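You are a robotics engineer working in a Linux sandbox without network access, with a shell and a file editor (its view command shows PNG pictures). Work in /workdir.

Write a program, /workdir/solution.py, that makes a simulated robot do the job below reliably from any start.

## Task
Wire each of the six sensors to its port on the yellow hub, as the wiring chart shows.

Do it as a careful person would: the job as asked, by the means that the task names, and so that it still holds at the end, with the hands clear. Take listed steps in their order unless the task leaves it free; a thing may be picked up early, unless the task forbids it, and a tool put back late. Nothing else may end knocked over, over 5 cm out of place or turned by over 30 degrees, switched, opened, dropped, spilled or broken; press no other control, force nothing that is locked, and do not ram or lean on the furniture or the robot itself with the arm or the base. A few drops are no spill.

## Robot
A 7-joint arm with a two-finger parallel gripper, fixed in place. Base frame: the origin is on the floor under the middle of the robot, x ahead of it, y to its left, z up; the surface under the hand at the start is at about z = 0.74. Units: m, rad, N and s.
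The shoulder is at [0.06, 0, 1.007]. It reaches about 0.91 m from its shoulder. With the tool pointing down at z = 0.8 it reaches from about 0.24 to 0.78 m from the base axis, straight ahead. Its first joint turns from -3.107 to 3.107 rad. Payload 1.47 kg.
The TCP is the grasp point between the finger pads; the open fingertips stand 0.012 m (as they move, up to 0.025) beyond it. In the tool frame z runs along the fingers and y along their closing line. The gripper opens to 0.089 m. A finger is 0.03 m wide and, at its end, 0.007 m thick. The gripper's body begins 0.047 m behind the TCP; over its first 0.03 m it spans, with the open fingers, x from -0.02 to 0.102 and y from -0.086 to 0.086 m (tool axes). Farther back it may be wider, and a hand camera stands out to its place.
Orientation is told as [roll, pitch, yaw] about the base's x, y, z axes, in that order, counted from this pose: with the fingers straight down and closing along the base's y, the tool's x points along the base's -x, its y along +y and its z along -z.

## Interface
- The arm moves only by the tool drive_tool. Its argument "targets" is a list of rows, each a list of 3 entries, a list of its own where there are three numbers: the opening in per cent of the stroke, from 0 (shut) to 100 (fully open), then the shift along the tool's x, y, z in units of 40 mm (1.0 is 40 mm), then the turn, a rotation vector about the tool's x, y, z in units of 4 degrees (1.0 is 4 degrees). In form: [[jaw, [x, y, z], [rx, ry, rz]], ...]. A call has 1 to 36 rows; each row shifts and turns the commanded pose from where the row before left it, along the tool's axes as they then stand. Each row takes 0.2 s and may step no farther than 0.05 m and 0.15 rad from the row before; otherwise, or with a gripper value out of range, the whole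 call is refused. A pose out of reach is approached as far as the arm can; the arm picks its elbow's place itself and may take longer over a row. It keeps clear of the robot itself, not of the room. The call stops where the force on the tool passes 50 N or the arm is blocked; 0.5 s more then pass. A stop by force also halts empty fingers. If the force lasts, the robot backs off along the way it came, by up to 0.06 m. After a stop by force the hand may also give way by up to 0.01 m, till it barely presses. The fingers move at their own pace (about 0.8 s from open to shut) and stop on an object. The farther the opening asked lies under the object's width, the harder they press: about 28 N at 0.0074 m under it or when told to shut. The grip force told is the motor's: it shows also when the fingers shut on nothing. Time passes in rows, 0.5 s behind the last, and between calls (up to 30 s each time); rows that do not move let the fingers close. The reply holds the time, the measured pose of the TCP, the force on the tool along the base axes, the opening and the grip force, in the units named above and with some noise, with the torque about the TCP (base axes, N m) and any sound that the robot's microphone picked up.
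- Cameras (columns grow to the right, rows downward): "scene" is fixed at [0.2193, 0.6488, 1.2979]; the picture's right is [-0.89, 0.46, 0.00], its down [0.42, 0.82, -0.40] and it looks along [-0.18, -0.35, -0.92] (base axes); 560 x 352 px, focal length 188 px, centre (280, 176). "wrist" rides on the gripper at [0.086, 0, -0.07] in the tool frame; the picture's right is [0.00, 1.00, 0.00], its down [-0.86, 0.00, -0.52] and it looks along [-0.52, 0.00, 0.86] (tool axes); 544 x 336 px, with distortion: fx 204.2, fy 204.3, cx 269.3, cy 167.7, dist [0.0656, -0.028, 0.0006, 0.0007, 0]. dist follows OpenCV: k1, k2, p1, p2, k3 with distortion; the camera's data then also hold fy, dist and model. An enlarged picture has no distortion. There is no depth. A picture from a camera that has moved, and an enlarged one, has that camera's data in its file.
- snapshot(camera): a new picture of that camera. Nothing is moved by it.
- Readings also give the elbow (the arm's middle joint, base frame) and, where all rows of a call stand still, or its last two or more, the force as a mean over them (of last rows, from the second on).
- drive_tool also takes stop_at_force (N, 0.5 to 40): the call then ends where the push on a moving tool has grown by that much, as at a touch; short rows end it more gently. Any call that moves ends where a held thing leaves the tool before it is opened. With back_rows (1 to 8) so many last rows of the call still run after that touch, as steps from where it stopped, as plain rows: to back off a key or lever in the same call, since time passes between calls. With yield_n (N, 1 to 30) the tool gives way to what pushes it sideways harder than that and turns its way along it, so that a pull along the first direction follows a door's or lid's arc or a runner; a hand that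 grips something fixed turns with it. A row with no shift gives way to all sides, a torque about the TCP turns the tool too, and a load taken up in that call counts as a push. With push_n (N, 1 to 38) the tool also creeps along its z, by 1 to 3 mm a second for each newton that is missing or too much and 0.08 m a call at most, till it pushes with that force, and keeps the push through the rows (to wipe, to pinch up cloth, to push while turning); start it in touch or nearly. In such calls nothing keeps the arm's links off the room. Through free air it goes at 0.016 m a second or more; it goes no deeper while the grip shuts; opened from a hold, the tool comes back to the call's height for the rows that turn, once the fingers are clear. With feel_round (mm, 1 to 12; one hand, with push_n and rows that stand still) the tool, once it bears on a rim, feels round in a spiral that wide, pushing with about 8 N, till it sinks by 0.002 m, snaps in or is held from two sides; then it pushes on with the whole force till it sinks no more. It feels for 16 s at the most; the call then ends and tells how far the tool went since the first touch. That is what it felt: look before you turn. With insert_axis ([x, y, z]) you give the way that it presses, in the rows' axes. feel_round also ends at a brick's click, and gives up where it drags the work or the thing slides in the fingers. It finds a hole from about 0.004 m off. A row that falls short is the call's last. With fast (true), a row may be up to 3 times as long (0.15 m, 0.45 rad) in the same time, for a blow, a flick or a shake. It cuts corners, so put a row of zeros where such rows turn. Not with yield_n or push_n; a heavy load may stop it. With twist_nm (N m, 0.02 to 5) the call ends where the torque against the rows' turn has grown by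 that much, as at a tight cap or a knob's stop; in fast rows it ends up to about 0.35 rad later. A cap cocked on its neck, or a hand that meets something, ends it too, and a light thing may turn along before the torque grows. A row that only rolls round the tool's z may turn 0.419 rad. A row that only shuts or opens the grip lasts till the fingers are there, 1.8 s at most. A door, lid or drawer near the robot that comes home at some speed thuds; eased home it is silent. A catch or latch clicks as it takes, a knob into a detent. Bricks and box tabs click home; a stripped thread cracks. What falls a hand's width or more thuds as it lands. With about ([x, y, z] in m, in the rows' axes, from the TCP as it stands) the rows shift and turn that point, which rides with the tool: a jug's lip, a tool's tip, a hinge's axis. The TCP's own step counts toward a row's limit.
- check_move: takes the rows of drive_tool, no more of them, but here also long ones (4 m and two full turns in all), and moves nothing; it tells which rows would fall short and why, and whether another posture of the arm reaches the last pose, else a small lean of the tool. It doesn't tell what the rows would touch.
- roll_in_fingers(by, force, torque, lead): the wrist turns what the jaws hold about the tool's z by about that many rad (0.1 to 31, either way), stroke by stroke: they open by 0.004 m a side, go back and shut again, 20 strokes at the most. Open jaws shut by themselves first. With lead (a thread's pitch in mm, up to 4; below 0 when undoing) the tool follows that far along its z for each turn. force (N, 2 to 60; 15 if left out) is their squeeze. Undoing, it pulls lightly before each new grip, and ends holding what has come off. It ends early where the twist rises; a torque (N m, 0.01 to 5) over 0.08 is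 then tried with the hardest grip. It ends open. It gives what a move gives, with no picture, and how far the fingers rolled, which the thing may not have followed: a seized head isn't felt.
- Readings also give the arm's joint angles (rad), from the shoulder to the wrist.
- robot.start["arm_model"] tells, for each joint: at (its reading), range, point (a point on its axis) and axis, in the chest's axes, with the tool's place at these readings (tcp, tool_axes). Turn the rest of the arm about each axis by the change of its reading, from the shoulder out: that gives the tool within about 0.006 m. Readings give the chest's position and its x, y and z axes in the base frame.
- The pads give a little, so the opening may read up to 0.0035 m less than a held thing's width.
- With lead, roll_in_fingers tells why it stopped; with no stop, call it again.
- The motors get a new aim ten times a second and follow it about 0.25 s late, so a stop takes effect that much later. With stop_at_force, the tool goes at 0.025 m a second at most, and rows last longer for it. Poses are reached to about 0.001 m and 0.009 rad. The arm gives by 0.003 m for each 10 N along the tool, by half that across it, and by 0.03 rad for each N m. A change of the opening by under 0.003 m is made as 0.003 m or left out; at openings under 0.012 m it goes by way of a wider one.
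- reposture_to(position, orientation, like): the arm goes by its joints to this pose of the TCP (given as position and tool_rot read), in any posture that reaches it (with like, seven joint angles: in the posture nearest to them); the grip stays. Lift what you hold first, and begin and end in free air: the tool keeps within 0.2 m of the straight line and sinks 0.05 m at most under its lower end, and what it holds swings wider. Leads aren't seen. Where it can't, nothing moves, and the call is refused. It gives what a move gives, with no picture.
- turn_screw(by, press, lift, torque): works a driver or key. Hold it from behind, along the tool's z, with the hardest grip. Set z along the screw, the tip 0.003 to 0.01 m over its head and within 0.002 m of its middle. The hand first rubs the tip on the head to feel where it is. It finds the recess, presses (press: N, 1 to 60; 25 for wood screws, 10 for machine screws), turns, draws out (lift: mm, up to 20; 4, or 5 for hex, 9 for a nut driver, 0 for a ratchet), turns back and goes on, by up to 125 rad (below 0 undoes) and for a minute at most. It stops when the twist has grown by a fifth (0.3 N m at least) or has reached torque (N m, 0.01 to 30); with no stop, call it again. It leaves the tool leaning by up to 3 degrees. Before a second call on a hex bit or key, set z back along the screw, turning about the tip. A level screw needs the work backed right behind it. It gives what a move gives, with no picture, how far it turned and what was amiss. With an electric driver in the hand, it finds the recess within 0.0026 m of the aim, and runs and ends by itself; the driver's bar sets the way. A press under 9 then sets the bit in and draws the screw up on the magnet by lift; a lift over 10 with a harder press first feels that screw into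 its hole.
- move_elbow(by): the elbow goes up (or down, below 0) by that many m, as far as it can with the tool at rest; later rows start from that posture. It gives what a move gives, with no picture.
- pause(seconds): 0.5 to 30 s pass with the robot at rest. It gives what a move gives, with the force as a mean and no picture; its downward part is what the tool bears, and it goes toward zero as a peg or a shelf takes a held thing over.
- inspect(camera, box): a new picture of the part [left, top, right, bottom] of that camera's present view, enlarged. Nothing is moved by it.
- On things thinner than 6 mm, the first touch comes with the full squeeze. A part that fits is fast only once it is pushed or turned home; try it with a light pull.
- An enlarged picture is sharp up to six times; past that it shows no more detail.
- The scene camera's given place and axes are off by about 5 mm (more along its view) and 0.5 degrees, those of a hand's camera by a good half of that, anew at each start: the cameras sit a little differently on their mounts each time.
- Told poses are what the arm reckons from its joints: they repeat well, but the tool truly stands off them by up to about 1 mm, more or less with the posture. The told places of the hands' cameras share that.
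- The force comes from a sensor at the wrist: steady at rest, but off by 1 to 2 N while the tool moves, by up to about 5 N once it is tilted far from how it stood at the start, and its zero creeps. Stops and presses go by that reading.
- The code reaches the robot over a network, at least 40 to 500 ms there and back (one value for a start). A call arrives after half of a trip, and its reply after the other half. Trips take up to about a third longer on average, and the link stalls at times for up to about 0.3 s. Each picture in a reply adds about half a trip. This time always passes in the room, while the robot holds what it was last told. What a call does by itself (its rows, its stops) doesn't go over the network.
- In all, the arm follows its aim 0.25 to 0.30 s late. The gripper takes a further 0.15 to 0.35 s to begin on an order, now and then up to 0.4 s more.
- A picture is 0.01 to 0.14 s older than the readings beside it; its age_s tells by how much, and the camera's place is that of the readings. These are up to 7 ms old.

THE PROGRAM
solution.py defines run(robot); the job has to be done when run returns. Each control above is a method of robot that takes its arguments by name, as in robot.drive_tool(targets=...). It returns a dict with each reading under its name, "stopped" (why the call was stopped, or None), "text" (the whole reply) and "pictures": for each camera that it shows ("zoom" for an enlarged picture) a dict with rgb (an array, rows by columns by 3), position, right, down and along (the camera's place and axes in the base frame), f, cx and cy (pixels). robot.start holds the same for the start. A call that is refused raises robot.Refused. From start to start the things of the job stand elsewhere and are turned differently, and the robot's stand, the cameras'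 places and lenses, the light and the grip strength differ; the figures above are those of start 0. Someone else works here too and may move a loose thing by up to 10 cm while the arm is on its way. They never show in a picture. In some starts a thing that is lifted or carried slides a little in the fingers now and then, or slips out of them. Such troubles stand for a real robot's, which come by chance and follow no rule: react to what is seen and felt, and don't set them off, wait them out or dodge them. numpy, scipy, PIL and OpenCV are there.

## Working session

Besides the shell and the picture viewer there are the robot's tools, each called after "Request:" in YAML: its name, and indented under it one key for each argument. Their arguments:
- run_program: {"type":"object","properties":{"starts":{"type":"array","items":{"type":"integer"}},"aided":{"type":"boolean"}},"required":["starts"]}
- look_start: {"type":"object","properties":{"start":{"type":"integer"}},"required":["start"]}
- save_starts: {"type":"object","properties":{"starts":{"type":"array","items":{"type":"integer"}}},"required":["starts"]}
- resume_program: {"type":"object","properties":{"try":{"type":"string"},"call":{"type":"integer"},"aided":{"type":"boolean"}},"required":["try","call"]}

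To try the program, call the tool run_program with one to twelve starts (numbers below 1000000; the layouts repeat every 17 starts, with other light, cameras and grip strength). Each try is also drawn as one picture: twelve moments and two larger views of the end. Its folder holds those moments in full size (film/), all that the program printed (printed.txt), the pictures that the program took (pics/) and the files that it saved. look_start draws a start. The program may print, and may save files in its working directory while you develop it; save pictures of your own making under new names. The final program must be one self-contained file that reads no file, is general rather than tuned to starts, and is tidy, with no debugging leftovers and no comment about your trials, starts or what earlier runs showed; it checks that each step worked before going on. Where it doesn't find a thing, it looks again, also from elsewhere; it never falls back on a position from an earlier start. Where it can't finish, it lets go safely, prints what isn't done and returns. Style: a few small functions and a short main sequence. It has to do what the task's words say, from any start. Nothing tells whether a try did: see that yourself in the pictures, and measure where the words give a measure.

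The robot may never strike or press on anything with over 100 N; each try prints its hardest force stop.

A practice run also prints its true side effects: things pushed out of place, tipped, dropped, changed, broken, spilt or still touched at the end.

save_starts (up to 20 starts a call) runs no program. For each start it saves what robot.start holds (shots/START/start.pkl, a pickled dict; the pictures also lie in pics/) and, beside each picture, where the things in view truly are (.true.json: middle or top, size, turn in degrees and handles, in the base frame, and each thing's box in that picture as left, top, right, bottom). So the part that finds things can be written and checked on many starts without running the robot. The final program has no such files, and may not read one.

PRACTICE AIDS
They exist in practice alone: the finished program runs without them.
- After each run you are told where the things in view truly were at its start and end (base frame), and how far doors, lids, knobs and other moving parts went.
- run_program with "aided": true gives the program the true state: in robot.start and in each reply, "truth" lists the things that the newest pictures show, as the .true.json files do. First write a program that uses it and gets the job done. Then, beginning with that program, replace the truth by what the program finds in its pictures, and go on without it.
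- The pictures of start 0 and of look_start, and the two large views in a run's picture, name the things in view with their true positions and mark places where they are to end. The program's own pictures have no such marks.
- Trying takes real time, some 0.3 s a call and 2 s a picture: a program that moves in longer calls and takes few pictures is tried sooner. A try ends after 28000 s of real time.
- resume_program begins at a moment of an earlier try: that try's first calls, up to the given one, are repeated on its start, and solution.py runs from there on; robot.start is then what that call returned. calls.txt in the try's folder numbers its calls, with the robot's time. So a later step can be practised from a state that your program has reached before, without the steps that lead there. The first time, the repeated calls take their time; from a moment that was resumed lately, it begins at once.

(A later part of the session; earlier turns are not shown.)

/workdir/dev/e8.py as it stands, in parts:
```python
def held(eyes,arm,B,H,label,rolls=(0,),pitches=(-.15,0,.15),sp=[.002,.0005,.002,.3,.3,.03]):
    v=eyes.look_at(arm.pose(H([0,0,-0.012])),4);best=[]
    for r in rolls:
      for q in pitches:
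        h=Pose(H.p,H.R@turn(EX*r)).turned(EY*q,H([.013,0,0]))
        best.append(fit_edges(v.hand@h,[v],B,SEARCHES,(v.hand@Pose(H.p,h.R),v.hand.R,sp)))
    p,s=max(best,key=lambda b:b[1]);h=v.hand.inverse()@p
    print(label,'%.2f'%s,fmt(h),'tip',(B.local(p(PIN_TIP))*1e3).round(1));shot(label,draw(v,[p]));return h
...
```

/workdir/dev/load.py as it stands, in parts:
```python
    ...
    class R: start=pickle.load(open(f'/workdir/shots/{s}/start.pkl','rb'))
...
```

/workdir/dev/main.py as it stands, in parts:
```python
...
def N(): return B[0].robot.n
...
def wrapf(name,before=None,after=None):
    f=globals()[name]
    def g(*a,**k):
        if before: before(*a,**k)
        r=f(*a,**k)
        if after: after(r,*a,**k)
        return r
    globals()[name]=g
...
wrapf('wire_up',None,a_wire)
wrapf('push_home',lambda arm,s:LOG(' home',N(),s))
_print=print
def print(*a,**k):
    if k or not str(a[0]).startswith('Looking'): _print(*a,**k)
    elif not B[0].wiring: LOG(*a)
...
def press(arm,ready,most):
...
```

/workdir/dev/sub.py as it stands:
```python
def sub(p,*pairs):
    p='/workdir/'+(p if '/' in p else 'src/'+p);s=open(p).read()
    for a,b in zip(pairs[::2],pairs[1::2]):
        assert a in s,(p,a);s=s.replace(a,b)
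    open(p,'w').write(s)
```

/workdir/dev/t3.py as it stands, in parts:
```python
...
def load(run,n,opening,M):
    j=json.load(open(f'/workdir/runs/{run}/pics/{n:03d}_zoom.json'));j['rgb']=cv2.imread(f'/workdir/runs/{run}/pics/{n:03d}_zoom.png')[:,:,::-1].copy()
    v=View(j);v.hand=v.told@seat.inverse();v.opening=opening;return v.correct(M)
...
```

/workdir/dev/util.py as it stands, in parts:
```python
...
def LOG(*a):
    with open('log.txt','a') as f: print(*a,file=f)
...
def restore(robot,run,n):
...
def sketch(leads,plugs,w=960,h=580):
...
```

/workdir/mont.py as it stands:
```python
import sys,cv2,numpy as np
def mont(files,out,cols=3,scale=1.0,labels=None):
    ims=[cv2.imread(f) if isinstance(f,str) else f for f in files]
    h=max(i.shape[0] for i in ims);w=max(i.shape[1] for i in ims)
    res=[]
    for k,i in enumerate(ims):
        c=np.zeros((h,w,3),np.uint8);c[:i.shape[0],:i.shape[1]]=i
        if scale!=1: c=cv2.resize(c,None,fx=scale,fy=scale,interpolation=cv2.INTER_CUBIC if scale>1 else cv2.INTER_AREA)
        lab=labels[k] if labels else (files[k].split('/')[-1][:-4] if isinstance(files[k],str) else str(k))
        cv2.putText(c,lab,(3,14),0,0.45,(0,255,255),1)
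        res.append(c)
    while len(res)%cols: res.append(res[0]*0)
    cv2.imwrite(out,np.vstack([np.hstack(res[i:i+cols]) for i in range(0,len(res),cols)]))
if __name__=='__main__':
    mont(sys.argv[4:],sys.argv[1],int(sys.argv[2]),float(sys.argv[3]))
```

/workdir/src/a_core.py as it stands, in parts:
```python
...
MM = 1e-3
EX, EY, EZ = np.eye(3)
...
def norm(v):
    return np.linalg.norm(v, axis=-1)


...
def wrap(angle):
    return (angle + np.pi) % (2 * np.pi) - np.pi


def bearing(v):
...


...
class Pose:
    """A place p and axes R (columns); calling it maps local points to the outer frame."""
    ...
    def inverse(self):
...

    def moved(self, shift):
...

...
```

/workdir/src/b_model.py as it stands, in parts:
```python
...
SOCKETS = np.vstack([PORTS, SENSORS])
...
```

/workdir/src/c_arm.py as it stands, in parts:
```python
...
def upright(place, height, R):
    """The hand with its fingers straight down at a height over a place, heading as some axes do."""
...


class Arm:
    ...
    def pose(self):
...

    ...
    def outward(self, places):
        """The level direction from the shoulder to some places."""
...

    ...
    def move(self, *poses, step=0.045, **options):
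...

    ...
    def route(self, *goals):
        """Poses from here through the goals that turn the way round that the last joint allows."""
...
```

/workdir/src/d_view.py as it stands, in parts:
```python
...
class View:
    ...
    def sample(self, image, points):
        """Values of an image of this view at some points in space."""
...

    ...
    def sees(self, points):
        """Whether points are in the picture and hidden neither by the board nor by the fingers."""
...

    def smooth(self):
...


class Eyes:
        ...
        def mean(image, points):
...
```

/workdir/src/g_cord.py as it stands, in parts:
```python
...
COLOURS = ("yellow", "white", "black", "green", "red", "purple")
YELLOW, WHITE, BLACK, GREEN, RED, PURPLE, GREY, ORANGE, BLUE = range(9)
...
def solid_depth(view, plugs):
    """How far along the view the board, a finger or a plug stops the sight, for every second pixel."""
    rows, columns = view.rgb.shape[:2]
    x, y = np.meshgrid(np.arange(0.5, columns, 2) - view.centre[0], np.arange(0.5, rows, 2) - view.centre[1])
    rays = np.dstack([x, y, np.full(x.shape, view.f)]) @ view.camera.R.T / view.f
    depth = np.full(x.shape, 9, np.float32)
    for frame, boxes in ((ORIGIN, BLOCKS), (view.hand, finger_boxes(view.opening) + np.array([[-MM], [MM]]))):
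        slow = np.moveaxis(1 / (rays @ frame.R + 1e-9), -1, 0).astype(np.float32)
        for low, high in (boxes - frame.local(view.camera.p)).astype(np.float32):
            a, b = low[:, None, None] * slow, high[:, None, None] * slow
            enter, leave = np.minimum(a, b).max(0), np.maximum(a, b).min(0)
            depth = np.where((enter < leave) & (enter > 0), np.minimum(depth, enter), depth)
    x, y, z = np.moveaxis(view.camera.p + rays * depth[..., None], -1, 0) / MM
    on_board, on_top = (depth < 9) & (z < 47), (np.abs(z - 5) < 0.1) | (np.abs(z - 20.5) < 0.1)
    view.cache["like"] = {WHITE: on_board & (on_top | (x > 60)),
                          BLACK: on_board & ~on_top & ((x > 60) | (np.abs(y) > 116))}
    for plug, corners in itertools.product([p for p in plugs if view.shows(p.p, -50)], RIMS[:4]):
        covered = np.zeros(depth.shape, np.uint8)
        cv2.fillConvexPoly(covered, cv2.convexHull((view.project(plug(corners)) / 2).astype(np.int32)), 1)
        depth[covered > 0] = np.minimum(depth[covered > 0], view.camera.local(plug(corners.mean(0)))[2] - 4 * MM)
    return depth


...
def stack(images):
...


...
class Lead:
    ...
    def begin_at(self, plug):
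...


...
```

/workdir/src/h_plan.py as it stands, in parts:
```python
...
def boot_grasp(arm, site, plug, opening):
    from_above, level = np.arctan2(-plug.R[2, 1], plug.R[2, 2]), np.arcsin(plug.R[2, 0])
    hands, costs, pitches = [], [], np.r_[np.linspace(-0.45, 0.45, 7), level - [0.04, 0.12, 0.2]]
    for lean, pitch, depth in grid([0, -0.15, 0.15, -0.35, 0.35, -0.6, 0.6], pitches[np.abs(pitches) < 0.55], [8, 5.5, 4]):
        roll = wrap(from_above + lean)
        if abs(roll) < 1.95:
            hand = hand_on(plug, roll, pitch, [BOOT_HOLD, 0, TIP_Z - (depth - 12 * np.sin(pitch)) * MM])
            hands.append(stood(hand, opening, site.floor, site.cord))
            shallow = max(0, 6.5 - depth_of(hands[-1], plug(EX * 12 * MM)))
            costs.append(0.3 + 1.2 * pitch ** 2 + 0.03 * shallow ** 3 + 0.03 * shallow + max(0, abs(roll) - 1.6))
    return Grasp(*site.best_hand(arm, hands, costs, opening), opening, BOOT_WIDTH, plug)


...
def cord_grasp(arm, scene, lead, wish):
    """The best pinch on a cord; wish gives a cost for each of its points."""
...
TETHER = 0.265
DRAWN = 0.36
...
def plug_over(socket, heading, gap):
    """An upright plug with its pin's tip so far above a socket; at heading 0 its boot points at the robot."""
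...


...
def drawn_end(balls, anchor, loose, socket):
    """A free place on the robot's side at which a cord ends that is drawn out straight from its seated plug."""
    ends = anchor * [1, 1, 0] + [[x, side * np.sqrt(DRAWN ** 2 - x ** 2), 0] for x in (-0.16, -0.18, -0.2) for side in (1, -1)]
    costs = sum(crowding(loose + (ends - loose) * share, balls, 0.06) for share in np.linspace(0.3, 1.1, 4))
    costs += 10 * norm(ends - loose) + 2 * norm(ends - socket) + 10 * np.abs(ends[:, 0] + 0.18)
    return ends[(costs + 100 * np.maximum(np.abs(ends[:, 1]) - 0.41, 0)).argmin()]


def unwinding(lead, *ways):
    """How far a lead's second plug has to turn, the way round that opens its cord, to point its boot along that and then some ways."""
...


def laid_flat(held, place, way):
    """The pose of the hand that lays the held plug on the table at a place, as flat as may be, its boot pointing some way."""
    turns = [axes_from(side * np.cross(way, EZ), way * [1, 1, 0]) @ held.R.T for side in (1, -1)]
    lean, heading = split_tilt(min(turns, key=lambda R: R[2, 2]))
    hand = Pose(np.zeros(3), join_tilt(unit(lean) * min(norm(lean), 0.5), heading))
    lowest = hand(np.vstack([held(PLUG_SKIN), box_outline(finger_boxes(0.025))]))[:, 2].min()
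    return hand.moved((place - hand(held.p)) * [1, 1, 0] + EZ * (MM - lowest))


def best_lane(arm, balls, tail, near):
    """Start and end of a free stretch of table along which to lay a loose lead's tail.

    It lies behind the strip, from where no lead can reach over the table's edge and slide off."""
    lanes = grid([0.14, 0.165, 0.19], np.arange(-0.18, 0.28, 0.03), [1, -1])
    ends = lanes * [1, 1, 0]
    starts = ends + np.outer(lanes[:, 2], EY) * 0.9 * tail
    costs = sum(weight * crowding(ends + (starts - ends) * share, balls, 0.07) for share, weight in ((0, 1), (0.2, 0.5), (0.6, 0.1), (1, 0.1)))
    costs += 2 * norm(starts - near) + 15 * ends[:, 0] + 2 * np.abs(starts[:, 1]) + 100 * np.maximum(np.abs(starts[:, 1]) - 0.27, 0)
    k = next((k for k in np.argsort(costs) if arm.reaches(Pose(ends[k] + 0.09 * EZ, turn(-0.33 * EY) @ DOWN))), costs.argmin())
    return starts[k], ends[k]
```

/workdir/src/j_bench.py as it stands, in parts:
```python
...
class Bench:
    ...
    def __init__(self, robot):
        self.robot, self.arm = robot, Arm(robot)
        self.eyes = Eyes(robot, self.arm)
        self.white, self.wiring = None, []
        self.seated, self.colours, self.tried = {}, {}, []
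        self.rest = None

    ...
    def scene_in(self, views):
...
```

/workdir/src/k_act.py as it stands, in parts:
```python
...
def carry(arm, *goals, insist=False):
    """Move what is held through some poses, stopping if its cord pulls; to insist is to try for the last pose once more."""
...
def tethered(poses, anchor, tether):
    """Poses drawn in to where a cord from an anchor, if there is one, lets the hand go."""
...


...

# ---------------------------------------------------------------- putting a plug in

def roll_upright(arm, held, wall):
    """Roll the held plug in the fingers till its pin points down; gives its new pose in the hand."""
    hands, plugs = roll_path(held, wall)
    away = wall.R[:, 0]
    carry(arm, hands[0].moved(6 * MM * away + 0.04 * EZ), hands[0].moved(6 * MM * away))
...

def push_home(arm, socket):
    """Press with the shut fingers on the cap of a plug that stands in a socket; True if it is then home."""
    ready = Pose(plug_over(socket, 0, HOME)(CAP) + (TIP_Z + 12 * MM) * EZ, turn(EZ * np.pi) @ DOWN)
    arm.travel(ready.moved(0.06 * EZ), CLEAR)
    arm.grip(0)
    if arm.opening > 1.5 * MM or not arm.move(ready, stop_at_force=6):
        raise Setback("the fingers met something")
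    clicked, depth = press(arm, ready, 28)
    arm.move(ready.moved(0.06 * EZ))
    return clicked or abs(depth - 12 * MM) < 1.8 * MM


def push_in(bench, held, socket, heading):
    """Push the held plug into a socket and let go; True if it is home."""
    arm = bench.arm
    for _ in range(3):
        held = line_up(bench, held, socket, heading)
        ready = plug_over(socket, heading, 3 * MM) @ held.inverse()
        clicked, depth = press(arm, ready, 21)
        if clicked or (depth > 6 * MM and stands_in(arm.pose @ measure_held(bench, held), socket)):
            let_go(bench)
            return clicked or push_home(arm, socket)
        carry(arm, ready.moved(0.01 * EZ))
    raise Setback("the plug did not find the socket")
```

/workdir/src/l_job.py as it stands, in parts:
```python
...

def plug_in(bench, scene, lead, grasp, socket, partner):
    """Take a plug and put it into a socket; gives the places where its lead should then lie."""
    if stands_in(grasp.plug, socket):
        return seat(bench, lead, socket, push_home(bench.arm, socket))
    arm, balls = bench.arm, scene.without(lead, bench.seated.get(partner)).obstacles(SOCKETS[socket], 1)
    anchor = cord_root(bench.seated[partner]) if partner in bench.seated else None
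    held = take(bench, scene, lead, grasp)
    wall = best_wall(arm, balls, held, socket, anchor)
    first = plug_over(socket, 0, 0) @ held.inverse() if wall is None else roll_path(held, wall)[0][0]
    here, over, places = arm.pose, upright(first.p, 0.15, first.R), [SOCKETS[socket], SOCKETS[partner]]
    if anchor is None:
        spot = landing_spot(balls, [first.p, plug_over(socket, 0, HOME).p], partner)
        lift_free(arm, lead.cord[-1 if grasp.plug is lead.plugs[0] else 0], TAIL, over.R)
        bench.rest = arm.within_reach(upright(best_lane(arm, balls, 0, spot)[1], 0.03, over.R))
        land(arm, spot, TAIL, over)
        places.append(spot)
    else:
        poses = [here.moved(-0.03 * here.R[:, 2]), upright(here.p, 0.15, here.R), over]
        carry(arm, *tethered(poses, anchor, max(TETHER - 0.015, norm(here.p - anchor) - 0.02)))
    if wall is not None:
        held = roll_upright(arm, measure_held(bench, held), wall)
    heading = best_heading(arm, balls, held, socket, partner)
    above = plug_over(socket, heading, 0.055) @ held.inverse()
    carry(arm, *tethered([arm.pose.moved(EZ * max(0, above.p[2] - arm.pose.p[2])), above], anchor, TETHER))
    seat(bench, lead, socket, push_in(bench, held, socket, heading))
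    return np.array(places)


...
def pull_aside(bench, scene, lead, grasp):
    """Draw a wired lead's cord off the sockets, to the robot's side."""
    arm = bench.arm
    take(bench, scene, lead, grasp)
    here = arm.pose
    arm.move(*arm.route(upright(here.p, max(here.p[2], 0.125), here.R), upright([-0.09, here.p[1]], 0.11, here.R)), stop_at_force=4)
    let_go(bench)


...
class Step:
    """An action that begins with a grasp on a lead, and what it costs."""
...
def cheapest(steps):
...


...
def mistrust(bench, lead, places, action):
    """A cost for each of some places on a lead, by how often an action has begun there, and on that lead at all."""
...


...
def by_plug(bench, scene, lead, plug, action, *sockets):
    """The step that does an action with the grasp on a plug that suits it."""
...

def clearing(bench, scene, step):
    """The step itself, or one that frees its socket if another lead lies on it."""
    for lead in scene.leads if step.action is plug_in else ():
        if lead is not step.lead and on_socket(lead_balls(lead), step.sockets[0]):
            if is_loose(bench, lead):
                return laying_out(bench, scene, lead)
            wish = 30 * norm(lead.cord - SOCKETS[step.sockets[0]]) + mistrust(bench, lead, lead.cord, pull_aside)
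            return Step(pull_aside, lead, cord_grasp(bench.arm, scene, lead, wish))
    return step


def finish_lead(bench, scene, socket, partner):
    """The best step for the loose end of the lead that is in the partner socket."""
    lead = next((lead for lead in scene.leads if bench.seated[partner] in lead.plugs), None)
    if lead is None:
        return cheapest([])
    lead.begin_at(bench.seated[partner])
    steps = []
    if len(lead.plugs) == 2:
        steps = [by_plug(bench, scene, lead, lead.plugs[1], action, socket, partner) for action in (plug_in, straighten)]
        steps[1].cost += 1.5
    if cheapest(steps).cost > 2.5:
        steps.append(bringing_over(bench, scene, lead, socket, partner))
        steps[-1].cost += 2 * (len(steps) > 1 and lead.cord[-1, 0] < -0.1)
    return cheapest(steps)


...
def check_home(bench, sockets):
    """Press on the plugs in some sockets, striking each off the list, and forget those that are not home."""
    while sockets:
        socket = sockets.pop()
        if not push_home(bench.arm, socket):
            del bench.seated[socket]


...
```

```bash
cd /workdir; cp -r src src_c8; cat > /tmp/e1.py <<'EOF'
exec(open('/workdir/dev/sub.py').read())
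sub('k_act.py','''def push_home(arm, socket):
    """Press with the shut fingers on the cap of a plug that stands in a socket; True if it is then home."""
    ready =''','''def push_home(bench, socket):
    """Press with the shut fingers on the cap of a plug that stands in a socket, and note how deep they get; True if it is home."""
    arm = bench.arm
    ready =''','''    clicked, depth = press(arm, ready, 28)
    arm.move(ready.moved(0.06 * EZ))
    return clicked or abs(depth - 12 * MM) < 1.8 * MM
''','''    clicked, depth = press(arm, ready, 28)
    bench.depths[socket] = press(arm, ready, 28)[1] if clicked else depth
    arm.move(ready.moved(0.06 * EZ))
    return is_home(bench, socket)


def is_home(bench, socket):
    """Whether the fingers got as deep on the plug in a socket as on the others."""
    usual = np.median([HOME_DEPTH, HOME_DEPTH, *bench.depths.values()])
    return -MM < bench.depths.get(socket, usual) - usual < 2.5 * MM
''','return clicked or push_home(arm, socket)','return clicked or push_home(bench, socket)',
'''# ---------------------------------------------------------------- putting a plug in

''','''# ---------------------------------------------------------------- putting a plug in

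HOME_DEPTH = 13.3 * MM


''')
sub('j_bench.py','self.seated, self.colours, self.tried = {}, {}, []','self.seated, self.colours, self.depths, self.tried = {}, {}, {}, []')
sub('l_job.py','push_home(bench.arm, socket))','push_home(bench, socket))',
'''    while sockets:
        socket = sockets.pop()
        if not push_home(bench.arm, socket):
            del bench.seated[socket]
''','''    while sockets:
        push_home(bench, sockets.pop())
    bench.seated = {socket: plug for socket, plug in bench.seated.items() if is_home(bench, socket)}
''',
'''    above = plug_over(socket, heading, 0.055) @ held.inverse()
    carry(arm, *tethered([arm.pose.moved(EZ * max(0, above.p[2] - arm.pose.p[2])), above], anchor, TETHER))
''','''    carry(arm, *approach(arm, plug_over(socket, heading, 0.055) @ held.inverse(), anchor))
''',
'''def plug_in(bench''','''def approach(arm, above, anchor):
    """Poses up to one above a socket; where the cord from an anchor has much slack, they hang it out to the robot's side."""
    poses = [arm.pose.moved(EZ * max(0, above.p[2] - arm.pose.p[2])), above]
    if anchor is not None and norm(above.p - anchor) < 0.17:
        poses.insert(1, tethered([above.moved([-0.05, 0, 0.2])], anchor, TETHER - 0.04)[0])
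    return tethered(poses, anchor, TETHER)


def plug_in(bench''',
'''        steps[1].cost += 1.5
''','''        steps[0].cost += 2.5 * would_loop(bench.arm, lead, socket)
        steps[1].cost += 1.5
''',
'''    arm.move(*arm.route(upright(here.p, max(here.p[2], 0.125), here.R), upright([-0.09, here.p[1]], 0.11, here.R)), stop_at_force=4)
''','''    arm.move(here.moved(0.01 * EZ), Pose([-0.11, here.p[1], max(here.p[2], 0.09)], here.R), stop_at_force=4)
''',
'''            wish = 30 * norm(lead.cord - SOCKETS[step.sockets[0]]) + mistrust(bench, lead, lead.cord, pull_aside)
            return Step(pull_aside, lead, cord_grasp(bench.arm, scene, lead, wish))
    return step
''','''            return pulling_aside(bench, scene, lead, step.sockets[0])
    return step
''',
'''def clearing(bench''','''def pulling_aside(bench, scene, lead, socket):
    """The best step that takes a plugged-in lead off a socket: by its cord, or else by drawing it out of its sensor."""
    wish = 15 * norm(lead.cord - SOCKETS[socket]) + 0.05 * np.abs(np.arange(len(lead.cord)) - len(lead.cord) / 2)
    steps = [Step(pull_aside, lead, cord_grasp(bench.arm, scene, lead, wish + 2 * mistrust(bench, lead, lead.cord, pull_aside)))]
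    for sensor, port in bench.wiring:
        if bench.seated.get(sensor) in lead.plugs and bench.seated.get(port) in lead.plugs:
            lead.begin_at(bench.seated[port])
            steps.append(by_plug(bench, scene, lead, lead.plugs[1], straighten, sensor, port))
            steps[-1].cost += 3.5
    return cheapest(steps)


def clearing(bench''')
sub('h_plan.py','''def laid_flat(''','''def would_loop(arm, lead, socket):
    """Whether the last joint can turn a lead's second plug to a socket only the way round that puts a loop into the cord."""
    first, plug = lead.plugs
    out_here, out_there = bearing(arm.outward(np.array([plug.p, SOCKETS[socket]])))
    possible = wrap(out_here - bearing(-plug.R[:, 0])) - out_there + wrap(out_there - out_here)
    return abs(unwinding(lead, first.p - SOCKETS[socket], -EX) - possible) > np.pi


def laid_flat(''',
'''    ends = anchor * [1, 1, 0] + [[x, side * np.sqrt(DRAWN ** 2 - x ** 2), 0] for x in (-0.16, -0.18, -0.2) for side in (1, -1)]
''','''    side = np.sign(socket[1] - anchor[1])
    ends = anchor * [1, 1, 0] + [[x, side * np.sqrt(DRAWN ** 2 - x ** 2), 0] for x in (-0.16, -0.18, -0.2)]
''','''10 * norm(ends - loose) + 2 * norm(ends - socket) + 10''','''10 * norm(ends - loose) + 10''',
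'''"""A free place on the robot's side at which a cord ends that is drawn out straight from its seated plug."""''',
'''"""A free place on the robot's side at which a cord ends that is drawn out straight from its seated plug, past a socket."""''',
'np.r_[np.linspace(-0.45, 0.45, 7), level - [0.04, 0.12, 0.2]]','np.r_[np.linspace(-0.45, 0.45, 7), 0.54, level - [0.04, 0.12, 0.2]]',
'((0, 1), (0.2, 0.5), (0.6, 0.1), (1, 0.1))','((0, 1), (0.2, 0.5), (0.6, 0.15), (1, 0.3))',
'+ 2 * np.abs(starts[:, 1]) + 100','+ 3 * np.abs(ends[:, 1]) + 100')
sub('dev/main.py',"wrapf('push_home',lambda arm,s:LOG(' home',N(),s))","wrapf('push_home',lambda b,s:LOG(' home',N(),s))")
EOF
python3 /tmp/e1.py; cat dev/load.py dev/t42.py dev/t43.py; cat src/d_view.py
```

```text
import glob,pickle,sys,time
sys.path.insert(0,'/workdir')
from mont import mont
for _f in sorted(glob.glob('/workdir/src/[a-y]_*.py')): exec(compile(open(_f).read(),_f,'exec'))
np.set_printoptions(precision=4,suppress=True,linewidth=170)
def dataset(s):
    d=pickle.load(open(f'/workdir/runs/0{13 if s<9 else 14}_start{s}/log.pkl','rb'))
    M=Pose(*d['mount']);B=Pose(*d['board']);mk=lambda L:[View(p,Pose(*h),o).placed(B,M) for p,h,o in L]
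    return mk(d['views'])[:-1],Pose(*d['board']),[B.inverse()@Pose(*p) for p in d['plugs']],mk(d['chart'])
def draw(view,plugs=(),cords=(),scale=1.0,pts=None):
    im=cv2.resize(view.rgb[:,:,::-1],None,fx=scale,fy=scale,interpolation=cv2.INTER_CUBIC)
    F=lambda P:np.round(((view.project(P)+.5)*scale-.5)*16).astype(np.int32)
    for k,p in enumerate(plugs):
        if not view.shows(p.p,-30): continue
        for part in (BODY,BOOT,COLLAR,PIN):
            cv2.polylines(im,[cv2.convexHull(F(p(plug_skin((part,),0.001))))],True,(0,255,0) if part in(BODY,BOOT) else (255,255,0),1,cv2.LINE_AA,4) if False else cv2.polylines(im,[cv2.convexHull(F(p(plug_skin((part,),0.001))))],True,(0,255,0) if part[1][0,1]<0.0061 and part is not PIN else (255,255,0),1,cv2.LINE_AA,4)
        cv2.putText(im,str(k),tuple((F(p.p)//16).tolist()),0,.4,(255,255,255))
    for c in cords:
        cv2.polylines(im,[F(c)],False,(255,255,0),1,cv2.LINE_AA,4)
    if pts is not None:
        for q in F(pts): cv2.circle(im,tuple(q.tolist()),16,(255,0,255),-1,cv2.LINE_AA,4)
    return im
def truth_match(p,T):
    c=p([0.0065,0,-0.01375]);T=[t for t in T if 'plug' in t['name']]
    t=min(T,key=lambda t:norm(c-t['centre']))
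    return (c-t['centre'])*1e3,t['tilt'],np.degrees(np.arccos(p.R[2,2]))
def crop(v,c,plugs=(),cords=(),size=.045,out=200):
    h=size/v.pixel_size(c);px=v.project(c);sc=out/(2*h)
    w=View(dict(rgb=cv2.warpAffine(v.rgb,np.array([[sc,0,-(px[0]-h)*sc],[0,sc,-(px[1]-h)*sc]]),(out,out),flags=cv2.INTER_CUBIC),f=v.f*sc,cx=(v.centre[0]-px[0]+h)*sc,cy=(v.centre[1]-px[1]+h)*sc,position=v.camera.p,right=v.camera.R[:,0],down=v.camera.R[:,1],along=v.camera.R[:,2]))
    return draw(w,plugs,cords)
def scene_of(s):
    V,B,PL,C=dataset(s)
    leads=[Lead(c,[Pose(*p) for p in ps],cord,cl) for c,ps,cord,cl in pickle.load(open(f'/workdir/dev/leads{s}.pkl','rb'))]
    class R: start=pickle.load(open(f'/workdir/shots/{s}/start.pkl','rb'))
    arm=Arm(R);arm.frame=B
    return arm,Scene(V,[p for l in leads for p in l.plugs],sorted(leads,key=lambda l:l.colour))
# run,call,colour,x,y : views with trace and the cord map
exec(open('/workdir/dev/load.py').read());_crop=crop;exec(open('/workdir/dev/util.py').read())
rows=[]
for a in sys.argv[1:]:
    run,n,col,x,y=a.split(',');b,sc=restore(None,run,int(n));c=np.array([float(x),float(y),.04]);col=int(col)
    leads=[l for l in sc.leads if l.colour==col]
    if 'RE' in os.environ: leads=[l for l in b.scene_in(sc.views).leads if l.colour==col]
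    print([(round(l.clarity.mean(),2),len(l.cord),len(l.plugs)) for l in leads])
    vs=sorted([v for v in sc.views if v.shows(c,40)],key=lambda v:norm(v.project(c)-[272,168]))[:3]
    A,B=[],[]
    for v in vs:
        solid_depth(v,sc.plugs);m=cord_map(v,b.white,col,.02)
        A.append(draw(v,[],[l.cord for l in leads]));B.append(np.dstack([np.clip(m.astype(int)*1.27+128,0,255).astype(np.uint8)]*3))
    rows+=[np.hstack(A),np.hstack(B)]
cv2.imwrite('v/m.png',np.vstack([r[:,:min(q.shape[1] for q in rows)] for r in rows]))
# costs of plug_in for every loose plug + crop
exec(open('/workdir/dev/load.py').read());_crop=crop;exec(open('/workdir/dev/util.py').read())
tiles=[]
for a in sys.argv[1:]:
    run,n=a.split(',');b,sc=restore(None,run,int(n))
    for lead in sc.leads:
        if not is_loose(b,lead): continue
        s='%s %s %s %.2f'%(run[-2:],n,COLOURS[lead.colour],lead.clarity.mean())
        for p in lead.plugs:
            site=Site(sc,lead,p,None);g=plug_grasp(b.arm,site,p);st=by_plug(b,sc,lead,p,plug_in)
            s+=' | %s cost %.1f grasp %.1f hook %.1f zx %.1f zz %.1f'%((p.p*1e3).round().astype(int),st.cost,g.cost,site.hook,p.R[2,0],p.R[2,2])
        print(s);c=lead.cord.mean(0);v=sorted([v for v in sc.views if v.shows(c,30)],key=lambda v:norm(v.project(c)-[272,168]))[0]
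        im=crop(v,c,lead.plugs,[lead.cord],.15,330);cv2.putText(im,s[:16],(2,12),0,.45,(0,255,255));tiles.append(im)
tiles+=[tiles[0]*0]*(-len(tiles)%5)
cv2.imwrite('v/m.png',np.vstack([np.hstack(tiles[i:i+5]) for i in range(0,len(tiles),5)]))


# ---------------------------------------------------------------- pictures

class View:
    """An undistorted picture with its camera, and the hand as it stood then."""

    def __init__(self, picture, hand=ORIGIN, opening=0.0):
        self.rgb = picture["rgb"]
        self.f, self.centre = picture["f"], np.array([picture["cx"], picture["cy"]])
        axes = np.array([picture["right"], picture["down"], picture["along"]]).T
        self.told = self.camera = Pose(picture["position"], Rotation.from_matrix(axes).as_matrix())
        self.told_hand, self.hand, self.opening = hand, hand, opening
        self.cache = {}

    def placed(self, frame, mount):
        """Express the view in a frame, with the camera set right by how it truly sits on the hand."""
        self.camera, self.hand = frame.inverse() @ self.told @ mount, frame.inverse() @ self.told_hand
        return self

    def project(self, points):
        local = self.camera.local(points)
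        return self.centre + self.f * local[..., :2] / np.maximum(local[..., 2:], 1e-3)

    def rays(self, pixels):
        flat = (np.asarray(pixels) - self.centre) / self.f
        return unit(np.concatenate([flat, np.ones(flat.shape[:-1] + (1,))], -1)) @ self.camera.R.T

    def pixel_size(self, points):
        return self.camera.local(points)[..., 2] / self.f

    def shows(self, points, margin=0):
        pixels = self.project(points)
        return ((pixels >= margin) & (pixels <= np.array(self.rgb.shape[1::-1]) - 1 - margin)).all(-1)

    def sample(self, image, points):
        """Values of an image of this view at some points in space."""
        pixels = self.project(points).astype(np.float32).reshape(-1, 2)
        count = len(pixels)
        pixels = np.resize(pixels, (-(-count // 1024), 1024, 2))
        values = cv2.remap(image, pixels, None, cv2.INTER_LINEAR, borderMode=cv2.BORDER_REPLICATE)
        return values.reshape((-1,) + image.shape[2:])[:count].reshape(np.shape(points)[:-1] + image.shape[2:])

    def behind_fingers(self, points):
        boxes = finger_boxes(self.opening) + np.array([[-MM], [MM]])
        return boxes_hide(self.hand.local(self.camera.p), self.hand.local(points), boxes)

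    def sees(self, points):
        """Whether points are in the picture and hidden neither by the board nor by the fingers."""
        behind_board = boxes_hide(self.camera.p, points, BLOCKS + np.array([[MM], [-MM]]))
        return self.shows(points) & ~behind_board & ~self.behind_fingers(points)

    def smooth(self):
        return cv2.GaussianBlur(self.rgb.astype(np.float32), (0, 0), 0.7)


class Eyes:
    """Takes enlarged pictures with the wrist camera, in the arm's working frame."""

    def __init__(self, robot, arm):
        self.robot, self.arm = robot, arm
        self.lens = robot.start["pictures"]["wrist"]
        self.seat = arm.told.inverse() @ View(self.lens).told
        self.mount = ORIGIN

    def look_at(self, point, zoom):
        lens, size = self.lens, np.array(self.lens["rgb"].shape[1::-1])
        local = (self.arm.pose @ self.seat @ self.mount).local(point)
        flat = local[:2] / max(local[2], 1e-3)
        square = min(flat @ flat, 2.0)
        k1, k2 = lens.get("dist", [0, 0])[:2]
        pixel = np.array([lens["cx"], lens["cy"]]) + lens["f"] * flat * (1 + k1 * square + k2 * square ** 2)
        half = size / zoom / 2
        pixel = np.clip(pixel, half, size - half)
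        reply = self.robot.inspect(camera="wrist", box=np.r_[pixel - half, pixel + half].tolist())
        return View(reply["pictures"]["zoom"], self.arm.told, self.arm.opening).placed(self.arm.frame, self.mount)


def colour_terms(rgb):
    """Hue on the red-to-yellow scale (0 red, 1 yellow), warm saturation and brightness."""
    red, green, blue = np.moveaxis(rgb, -1, 0)
    return (green - blue) / np.maximum(red - blue, 1), (red - blue) / (red + 12), rgb.mean(-1)


# ---------------------------------------------------------------- the board

def find_board(view):
    """Rough pose of the board: a yellow hub with labels, dark sensors at both ends, a light strip beside it."""
    hue, warm, light = colour_terms(view.smooth())
    yellow = ((hue > 0.45) & (hue < 0.95) & (warm > 0.4)).astype(np.float32)
    level = np.log(light + 10).astype(np.float32)
    pale = np.where(yellow > 0, 0, np.clip(level - np.median(level), -0.7, 0.7)).astype(np.float32)
    hub = grid([-46, -12, 14], np.linspace(-110, 110, 12), [46]) * MM
    sensors = grid([-12, 14], np.r_[-295:-130:15, 135:300:15], [46]) * MM
    labels = np.vstack([SOCKETS, SENSORS + EY * 0.018, SENSORS - EY * 0.018]) - EX * 0.021
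    strip = grid([67, 83], np.linspace(-285, 285, 16), [20]) * MM
    around = grid([48, 102], np.linspace(-285, 285, 16), [8]) * MM
    beyond = np.vstack([sensors, around])

    def score(states):
        def mean(image, points):
            c, s = np.cos(states[:, 2:]), np.sin(states[:, 2:])
            world = np.stack([states[:, :1] + c * points[:, 0] - s * points[:, 1],
                              states[:, 1:2] + s * points[:, 0] + c * points[:, 1],
                              TABLE_Z + points[:, 2] + 0 * c], -1)
            return (view.sample(image, world) * view.shows(world)).mean(1)
        return (2 * mean(yellow, hub) - 2 * mean(yellow, beyond) + mean(pale, labels) - mean(pale, sensors)
                + mean(pale, strip) - mean(pale, around))

    places = grid(np.arange(-0.9, 0.95, 0.012), np.arange(-0.9, 0.95, 0.012), [TABLE_Z + TOP])
    blurred = cv2.dilate(yellow, np.ones((5, 5)))
    places = places[view.shows(places) & (view.sample(blurred, places) > 0.5) & (norm(places[:, :2]) < 0.95)]
    if not len(places):
        raise Setback("the hub is not seen")
    best = []
    for heading in np.radians(np.arange(0, 360, 4)):
        states = np.c_[places[:, :2], np.full(len(places), heading)]
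        scores = score(states)
        best.append((scores.max(), states[scores.argmax()]))
    states = np.array([state for _, state in sorted(best, key=lambda b: -b[0])[:4]])
    for scale in (1, 0.3):
        steps = np.arange(-4, 5) * scale
        states = (states[:, None] + grid(steps * 3 * MM, steps * 3 * MM, steps * 0.01)).reshape(-1, 3)
        scores = score(states)
        states = states[[scores.argmax()]]
    if scores.max() < 1.5:
        raise Setback("the board is not seen")
    x, y, heading = states[0]
    return Pose([x, y, TABLE_Z], turn(EZ * heading))


def find_circle(view, centre, radius, search):
    """Pixel of the middle of a level circle that lies within search of centre, or None."""
    cell = 0.25 * MM
    size, reach = int((radius + search + MM) / cell), int(search / cell)
    steps = np.arange(-size, size + 1) * cell
    patch = view.sample(view.smooth(), centre + grid(steps, steps, [0]).reshape(len(steps), -1, 3))
    slope_x, slope_y = np.gradient(cv2.GaussianBlur(np.log(patch + 15), (0, 0), 1.0), axis=(0, 1))
    edges = []
    for angle in np.arange(32) * np.pi / 16:
        c, s = np.float32(np.cos(angle)), np.float32(np.sin(angle))
        at = (float(size + radius / cell * s), float(size + radius / cell * c))
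        radial = cv2.getRectSubPix(slope_x * c + slope_y * s, (2 * reach + 1,) * 2, at)
        edges.append(norm(radial))
    total = np.sqrt(edges).mean(0)
    i, j = np.unravel_index(total.argmax(), total.shape)
    if min(i, j) == 0 or max(i, j) == 2 * reach or np.percentile(np.array(edges)[:, i, j], 20) < 0.02:
        return None
    offset = [i - reach + peak_offset(total[i - 1:i + 2, j]), j - reach + peak_offset(total[i, j - 1:j + 2]), 0]
    return view.project(centre + np.array(offset) * cell)


def peak_offset(three):
    return 0.5 * (three[0] - three[2]) / min(three[0] - 2 * three[1] + three[2], -1e-9)


def robust_fit(residuals, values, scale, rounds=8):
    """Gauss-Newton fit that gives outliers little weight."""
    values = np.array(values, float)
    for _ in range(rounds):
        r = residuals(values)
        J = np.array([(residuals(values + step) - r) / 1e-5 for step in np.eye(len(values)) * 1e-5]).T
        weight = 1 / np.sqrt(1 + (r / scale) ** 2)
        values -= np.linalg.lstsq(J * weight[:, None], r * weight, rcond=None)[0]
    return values


def calibrate(views, board):
    """Fit the board's pose and the camera's seat on the hand to the sockets and holes in the views."""
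    marks = [(p, RING_RADIUS) for p in SOCKETS] + [(p, HOLE_RADIUS) for p in HOLES]

    def poses(values):
        return board.nudged(values[:6]), ORIGIN.nudged(values[6:])

    def errors(values):
        fitted, mount = poses(values)
        return np.vstack([(view.placed(fitted, mount).project(points) - pixels) * view.pixel_size(points)[:, None]
                          for view, points, pixels in found])

    values, prior = np.zeros(12), np.array([0.002, 0.002, 0.1] + [0.02, 0.02, 0.002] + [0.05] * 3 + [0.02] * 3)
    for search, scale in ((9 * MM, 1.5 * MM), (3 * MM, 0.4 * MM)):
        fitted, mount = poses(values)
        found = []
        for view in views:
            view.placed(fitted, mount)
            seen = [(p, find_circle(view, p, radius, search)) for p, radius in marks
                    if view.shows(p, (radius + search) / view.pixel_size(p)) and view.sees(p + EZ * MM)]
            seen = [(p, pixel) for p, pixel in seen if pixel is not None]
            if seen:
                found.append((view, np.array([p for p, _ in seen]), np.array([pixel for _, pixel in seen])))
        if sum(len(points) for _, points, _ in found) < 20:
            raise Setback("too few sockets seen")
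        values = robust_fit(lambda v: np.r_[errors(v).ravel(), v * prior], values, scale)
    if np.median(norm(errors(values))) > 0.7 * MM:
        raise Setback("the sockets do not fit the board")
    return poses(values)
```

```bash
cd /workdir; cat > /tmp/e1.py <<'EOF'
exec(open('/workdir/dev/sub.py').read())
sub('h_plan.py','''    out_here, out_there = bearing(arm.outward(np.array([plug.p, SOCKETS[socket]])))
    possible = wrap(out_here - bearing(-plug.R[:, 0])) - out_there + wrap(out_there - out_here)
''','''    outward = bearing(arm.outward(plug.p))
    possible = wrap(outward - bearing(-plug.R[:, 0])) - outward
''')
EOF
python3 /tmp/e1.py; cat > dev/t44.py <<'EOF'
# top-down rectified picture of the board top
exec(open('/workdir/dev/load.py').read());exec(open('/workdir/dev/util.py').read())
run,n=sys.argv[1].split(',');b,sc=restore(None,run,int(n))
xs=np.arange(40,-90,-.5)*MM;ys=np.arange(320,-320,-.5)*MM
G=np.stack(np.meshgrid(xs,ys,[.046],indexing='ij'),-1).reshape(len(xs),len(ys),3)
acc=np.zeros(G.shape);w=np.zeros(G.shape[:2])
for v in sc.views:
    k=v.sees(G+EZ*MM)*np.exp(-(norm(G-v.camera.p)/.05)**2+25)+1e-40;acc+=v.sample(v.rgb.astype(np.float32),G)*k[...,None];w+=k
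im=(acc/w[...,None])[:,:,::-1].astype(np.uint8).copy()
for x in range(-80,41,10): cv2.line(im,(0,int((40-x)*2)),(8,int((40-x)*2)),(0,255,255));cv2.putText(im,str(x),(10,int((40-x)*2)+4),0,.35,(0,255,255))
cv2.imwrite('v/m.png',im)
EOF
python3 dev/t44.py 030_start28,41
```

```text
(no output)
```

View /workdir/v/m.png

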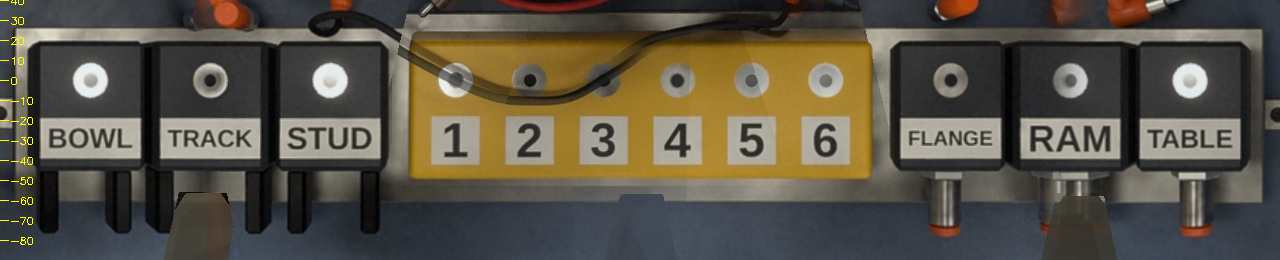

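```bash
cd /workdir; cat > /tmp/e1.py <<'EOF'
exec(open('/workdir/dev/sub.py').read())
sub('g_cord.py','''    view.cache["like"] = {WHITE: on_board & (on_top | (x > 60)),
                          BLACK: on_board & ~on_top & ((x > 60) | (np.abs(y) > 116))}
''','''    label = (z > 45.9) & (np.abs(x + 30) < 13)
    ring = (z > 45.9) & (np.hypot(x, np.abs(y[..., None] - SOCKETS[:, 1] / MM).min(-1)) < 10)
    view.cache["like"] = {WHITE: on_board & (on_top | (x > 60) | label | ring),
                          BLACK: on_board & ~on_top & ((x > 60) | (np.abs(y) > 116) | label),
                          YELLOW: on_board & ~on_top & (x < 60) & (np.abs(y) < 116)}
''')
EOF
python3 /tmp/e1.py; ls runs/030_start2[4678]/st*.pkl | awk -F/ '{a[$2]=$3} END{for(k in a) print k,a[k]}'; cat > dev/t45.py <<'EOF'
# retrace all leads; before/after sketches + one picture
exec(open('/workdir/dev/load.py').read());_crop=crop;exec(open('/workdir/dev/util.py').read())
rows=[]
for a in sys.argv[1:]:
    run,n=a.split(',');b,sc=restore(None,run,int(n));t=time.time();s2=b.scene_in(sc.views)
    print(a,'%.1fs'%(time.time()-t),[' '.join('%s%d:%.2f'%(COLOURS[l.colour][0],len(l.plugs),l.clarity.mean()) for l in sorted(s.leads,key=lambda l:l.colour)) for s in (sc,s2)])
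    xs=np.arange(80,-220,-1.4)*MM;ys=np.arange(340,-340,-1.4)*MM
    G=np.stack(np.meshgrid(xs,ys,[.05],indexing='ij'),-1).reshape(len(xs),len(ys),3)
    acc=np.zeros(G.shape);w=np.zeros(G.shape[:2])
    for v in sc.views:
        k=v.sees(G+EZ*MM)*np.exp(-(norm(G-v.camera.p)/.03)**2+65)+1e-200;acc+=v.sample(v.smooth(),G)*k[...,None];w+=k
    im=(acc/w[...,None])[:,:,::-1].astype(np.uint8).copy()
    rows.append(np.hstack([im]+[cv2.resize(sketch(s.leads,s.plugs)[220:520,140:820],im.shape[1::-1],interpolation=cv2.INTER_AREA) for s in (sc,s2)]))
cv2.imwrite('v/m.png',np.vstack(rows))
EOF
python3 dev/t45.py 030_start26,1376 030_start27,1598 030_start28,1203 030_start24,1034 030_start23,1218
```

```text
030_start24 st3091.pkl
030_start26 st1668.pkl
030_start27 st1901.pkl
030_start28 st1493.pkl
030_start26,1376 7.8s ['y2:0.71 w2:0.44 b2:0.44 g2:0.77 r2:0.57 p2:0.63', 'y2:0.69 w2:0.47 b2:0.38 g2:0.77 r2:0.57 p2:0.63']
030_start27,1598 7.4s ['y2:0.76 w2:0.48 b2:0.61 g2:0.65 r2:0.67 p2:0.78', 'y2:0.75 b2:0.58 g2:0.65 r2:0.67 p2:0.78']
030_start28,1203 4.3s ['y2:0.77 w2:0.35 b2:0.43 g2:0.55 r2:0.74 p2:0.64', 'y2:0.75 w2:0.30 b2:0.38 g2:0.55 r2:0.74 p2:0.64']
030_start24,1034 7.9s ['y2:0.86 w2:0.44 b2:0.58 g2:0.62 r2:0.61 p2:0.72', 'y2:0.86 w2:0.26 b2:0.58 g2:0.62 r2:0.61 p2:0.72']
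030_start23,1218 7.6s ['y2:0.62 w2:0.34 b2:0.57 g2:0.65 r2:0.80 p2:0.62', 'y2:0.47 w2:0.43 b2:0.58 g2:0.65 r2:0.82 p2:0.62']
```

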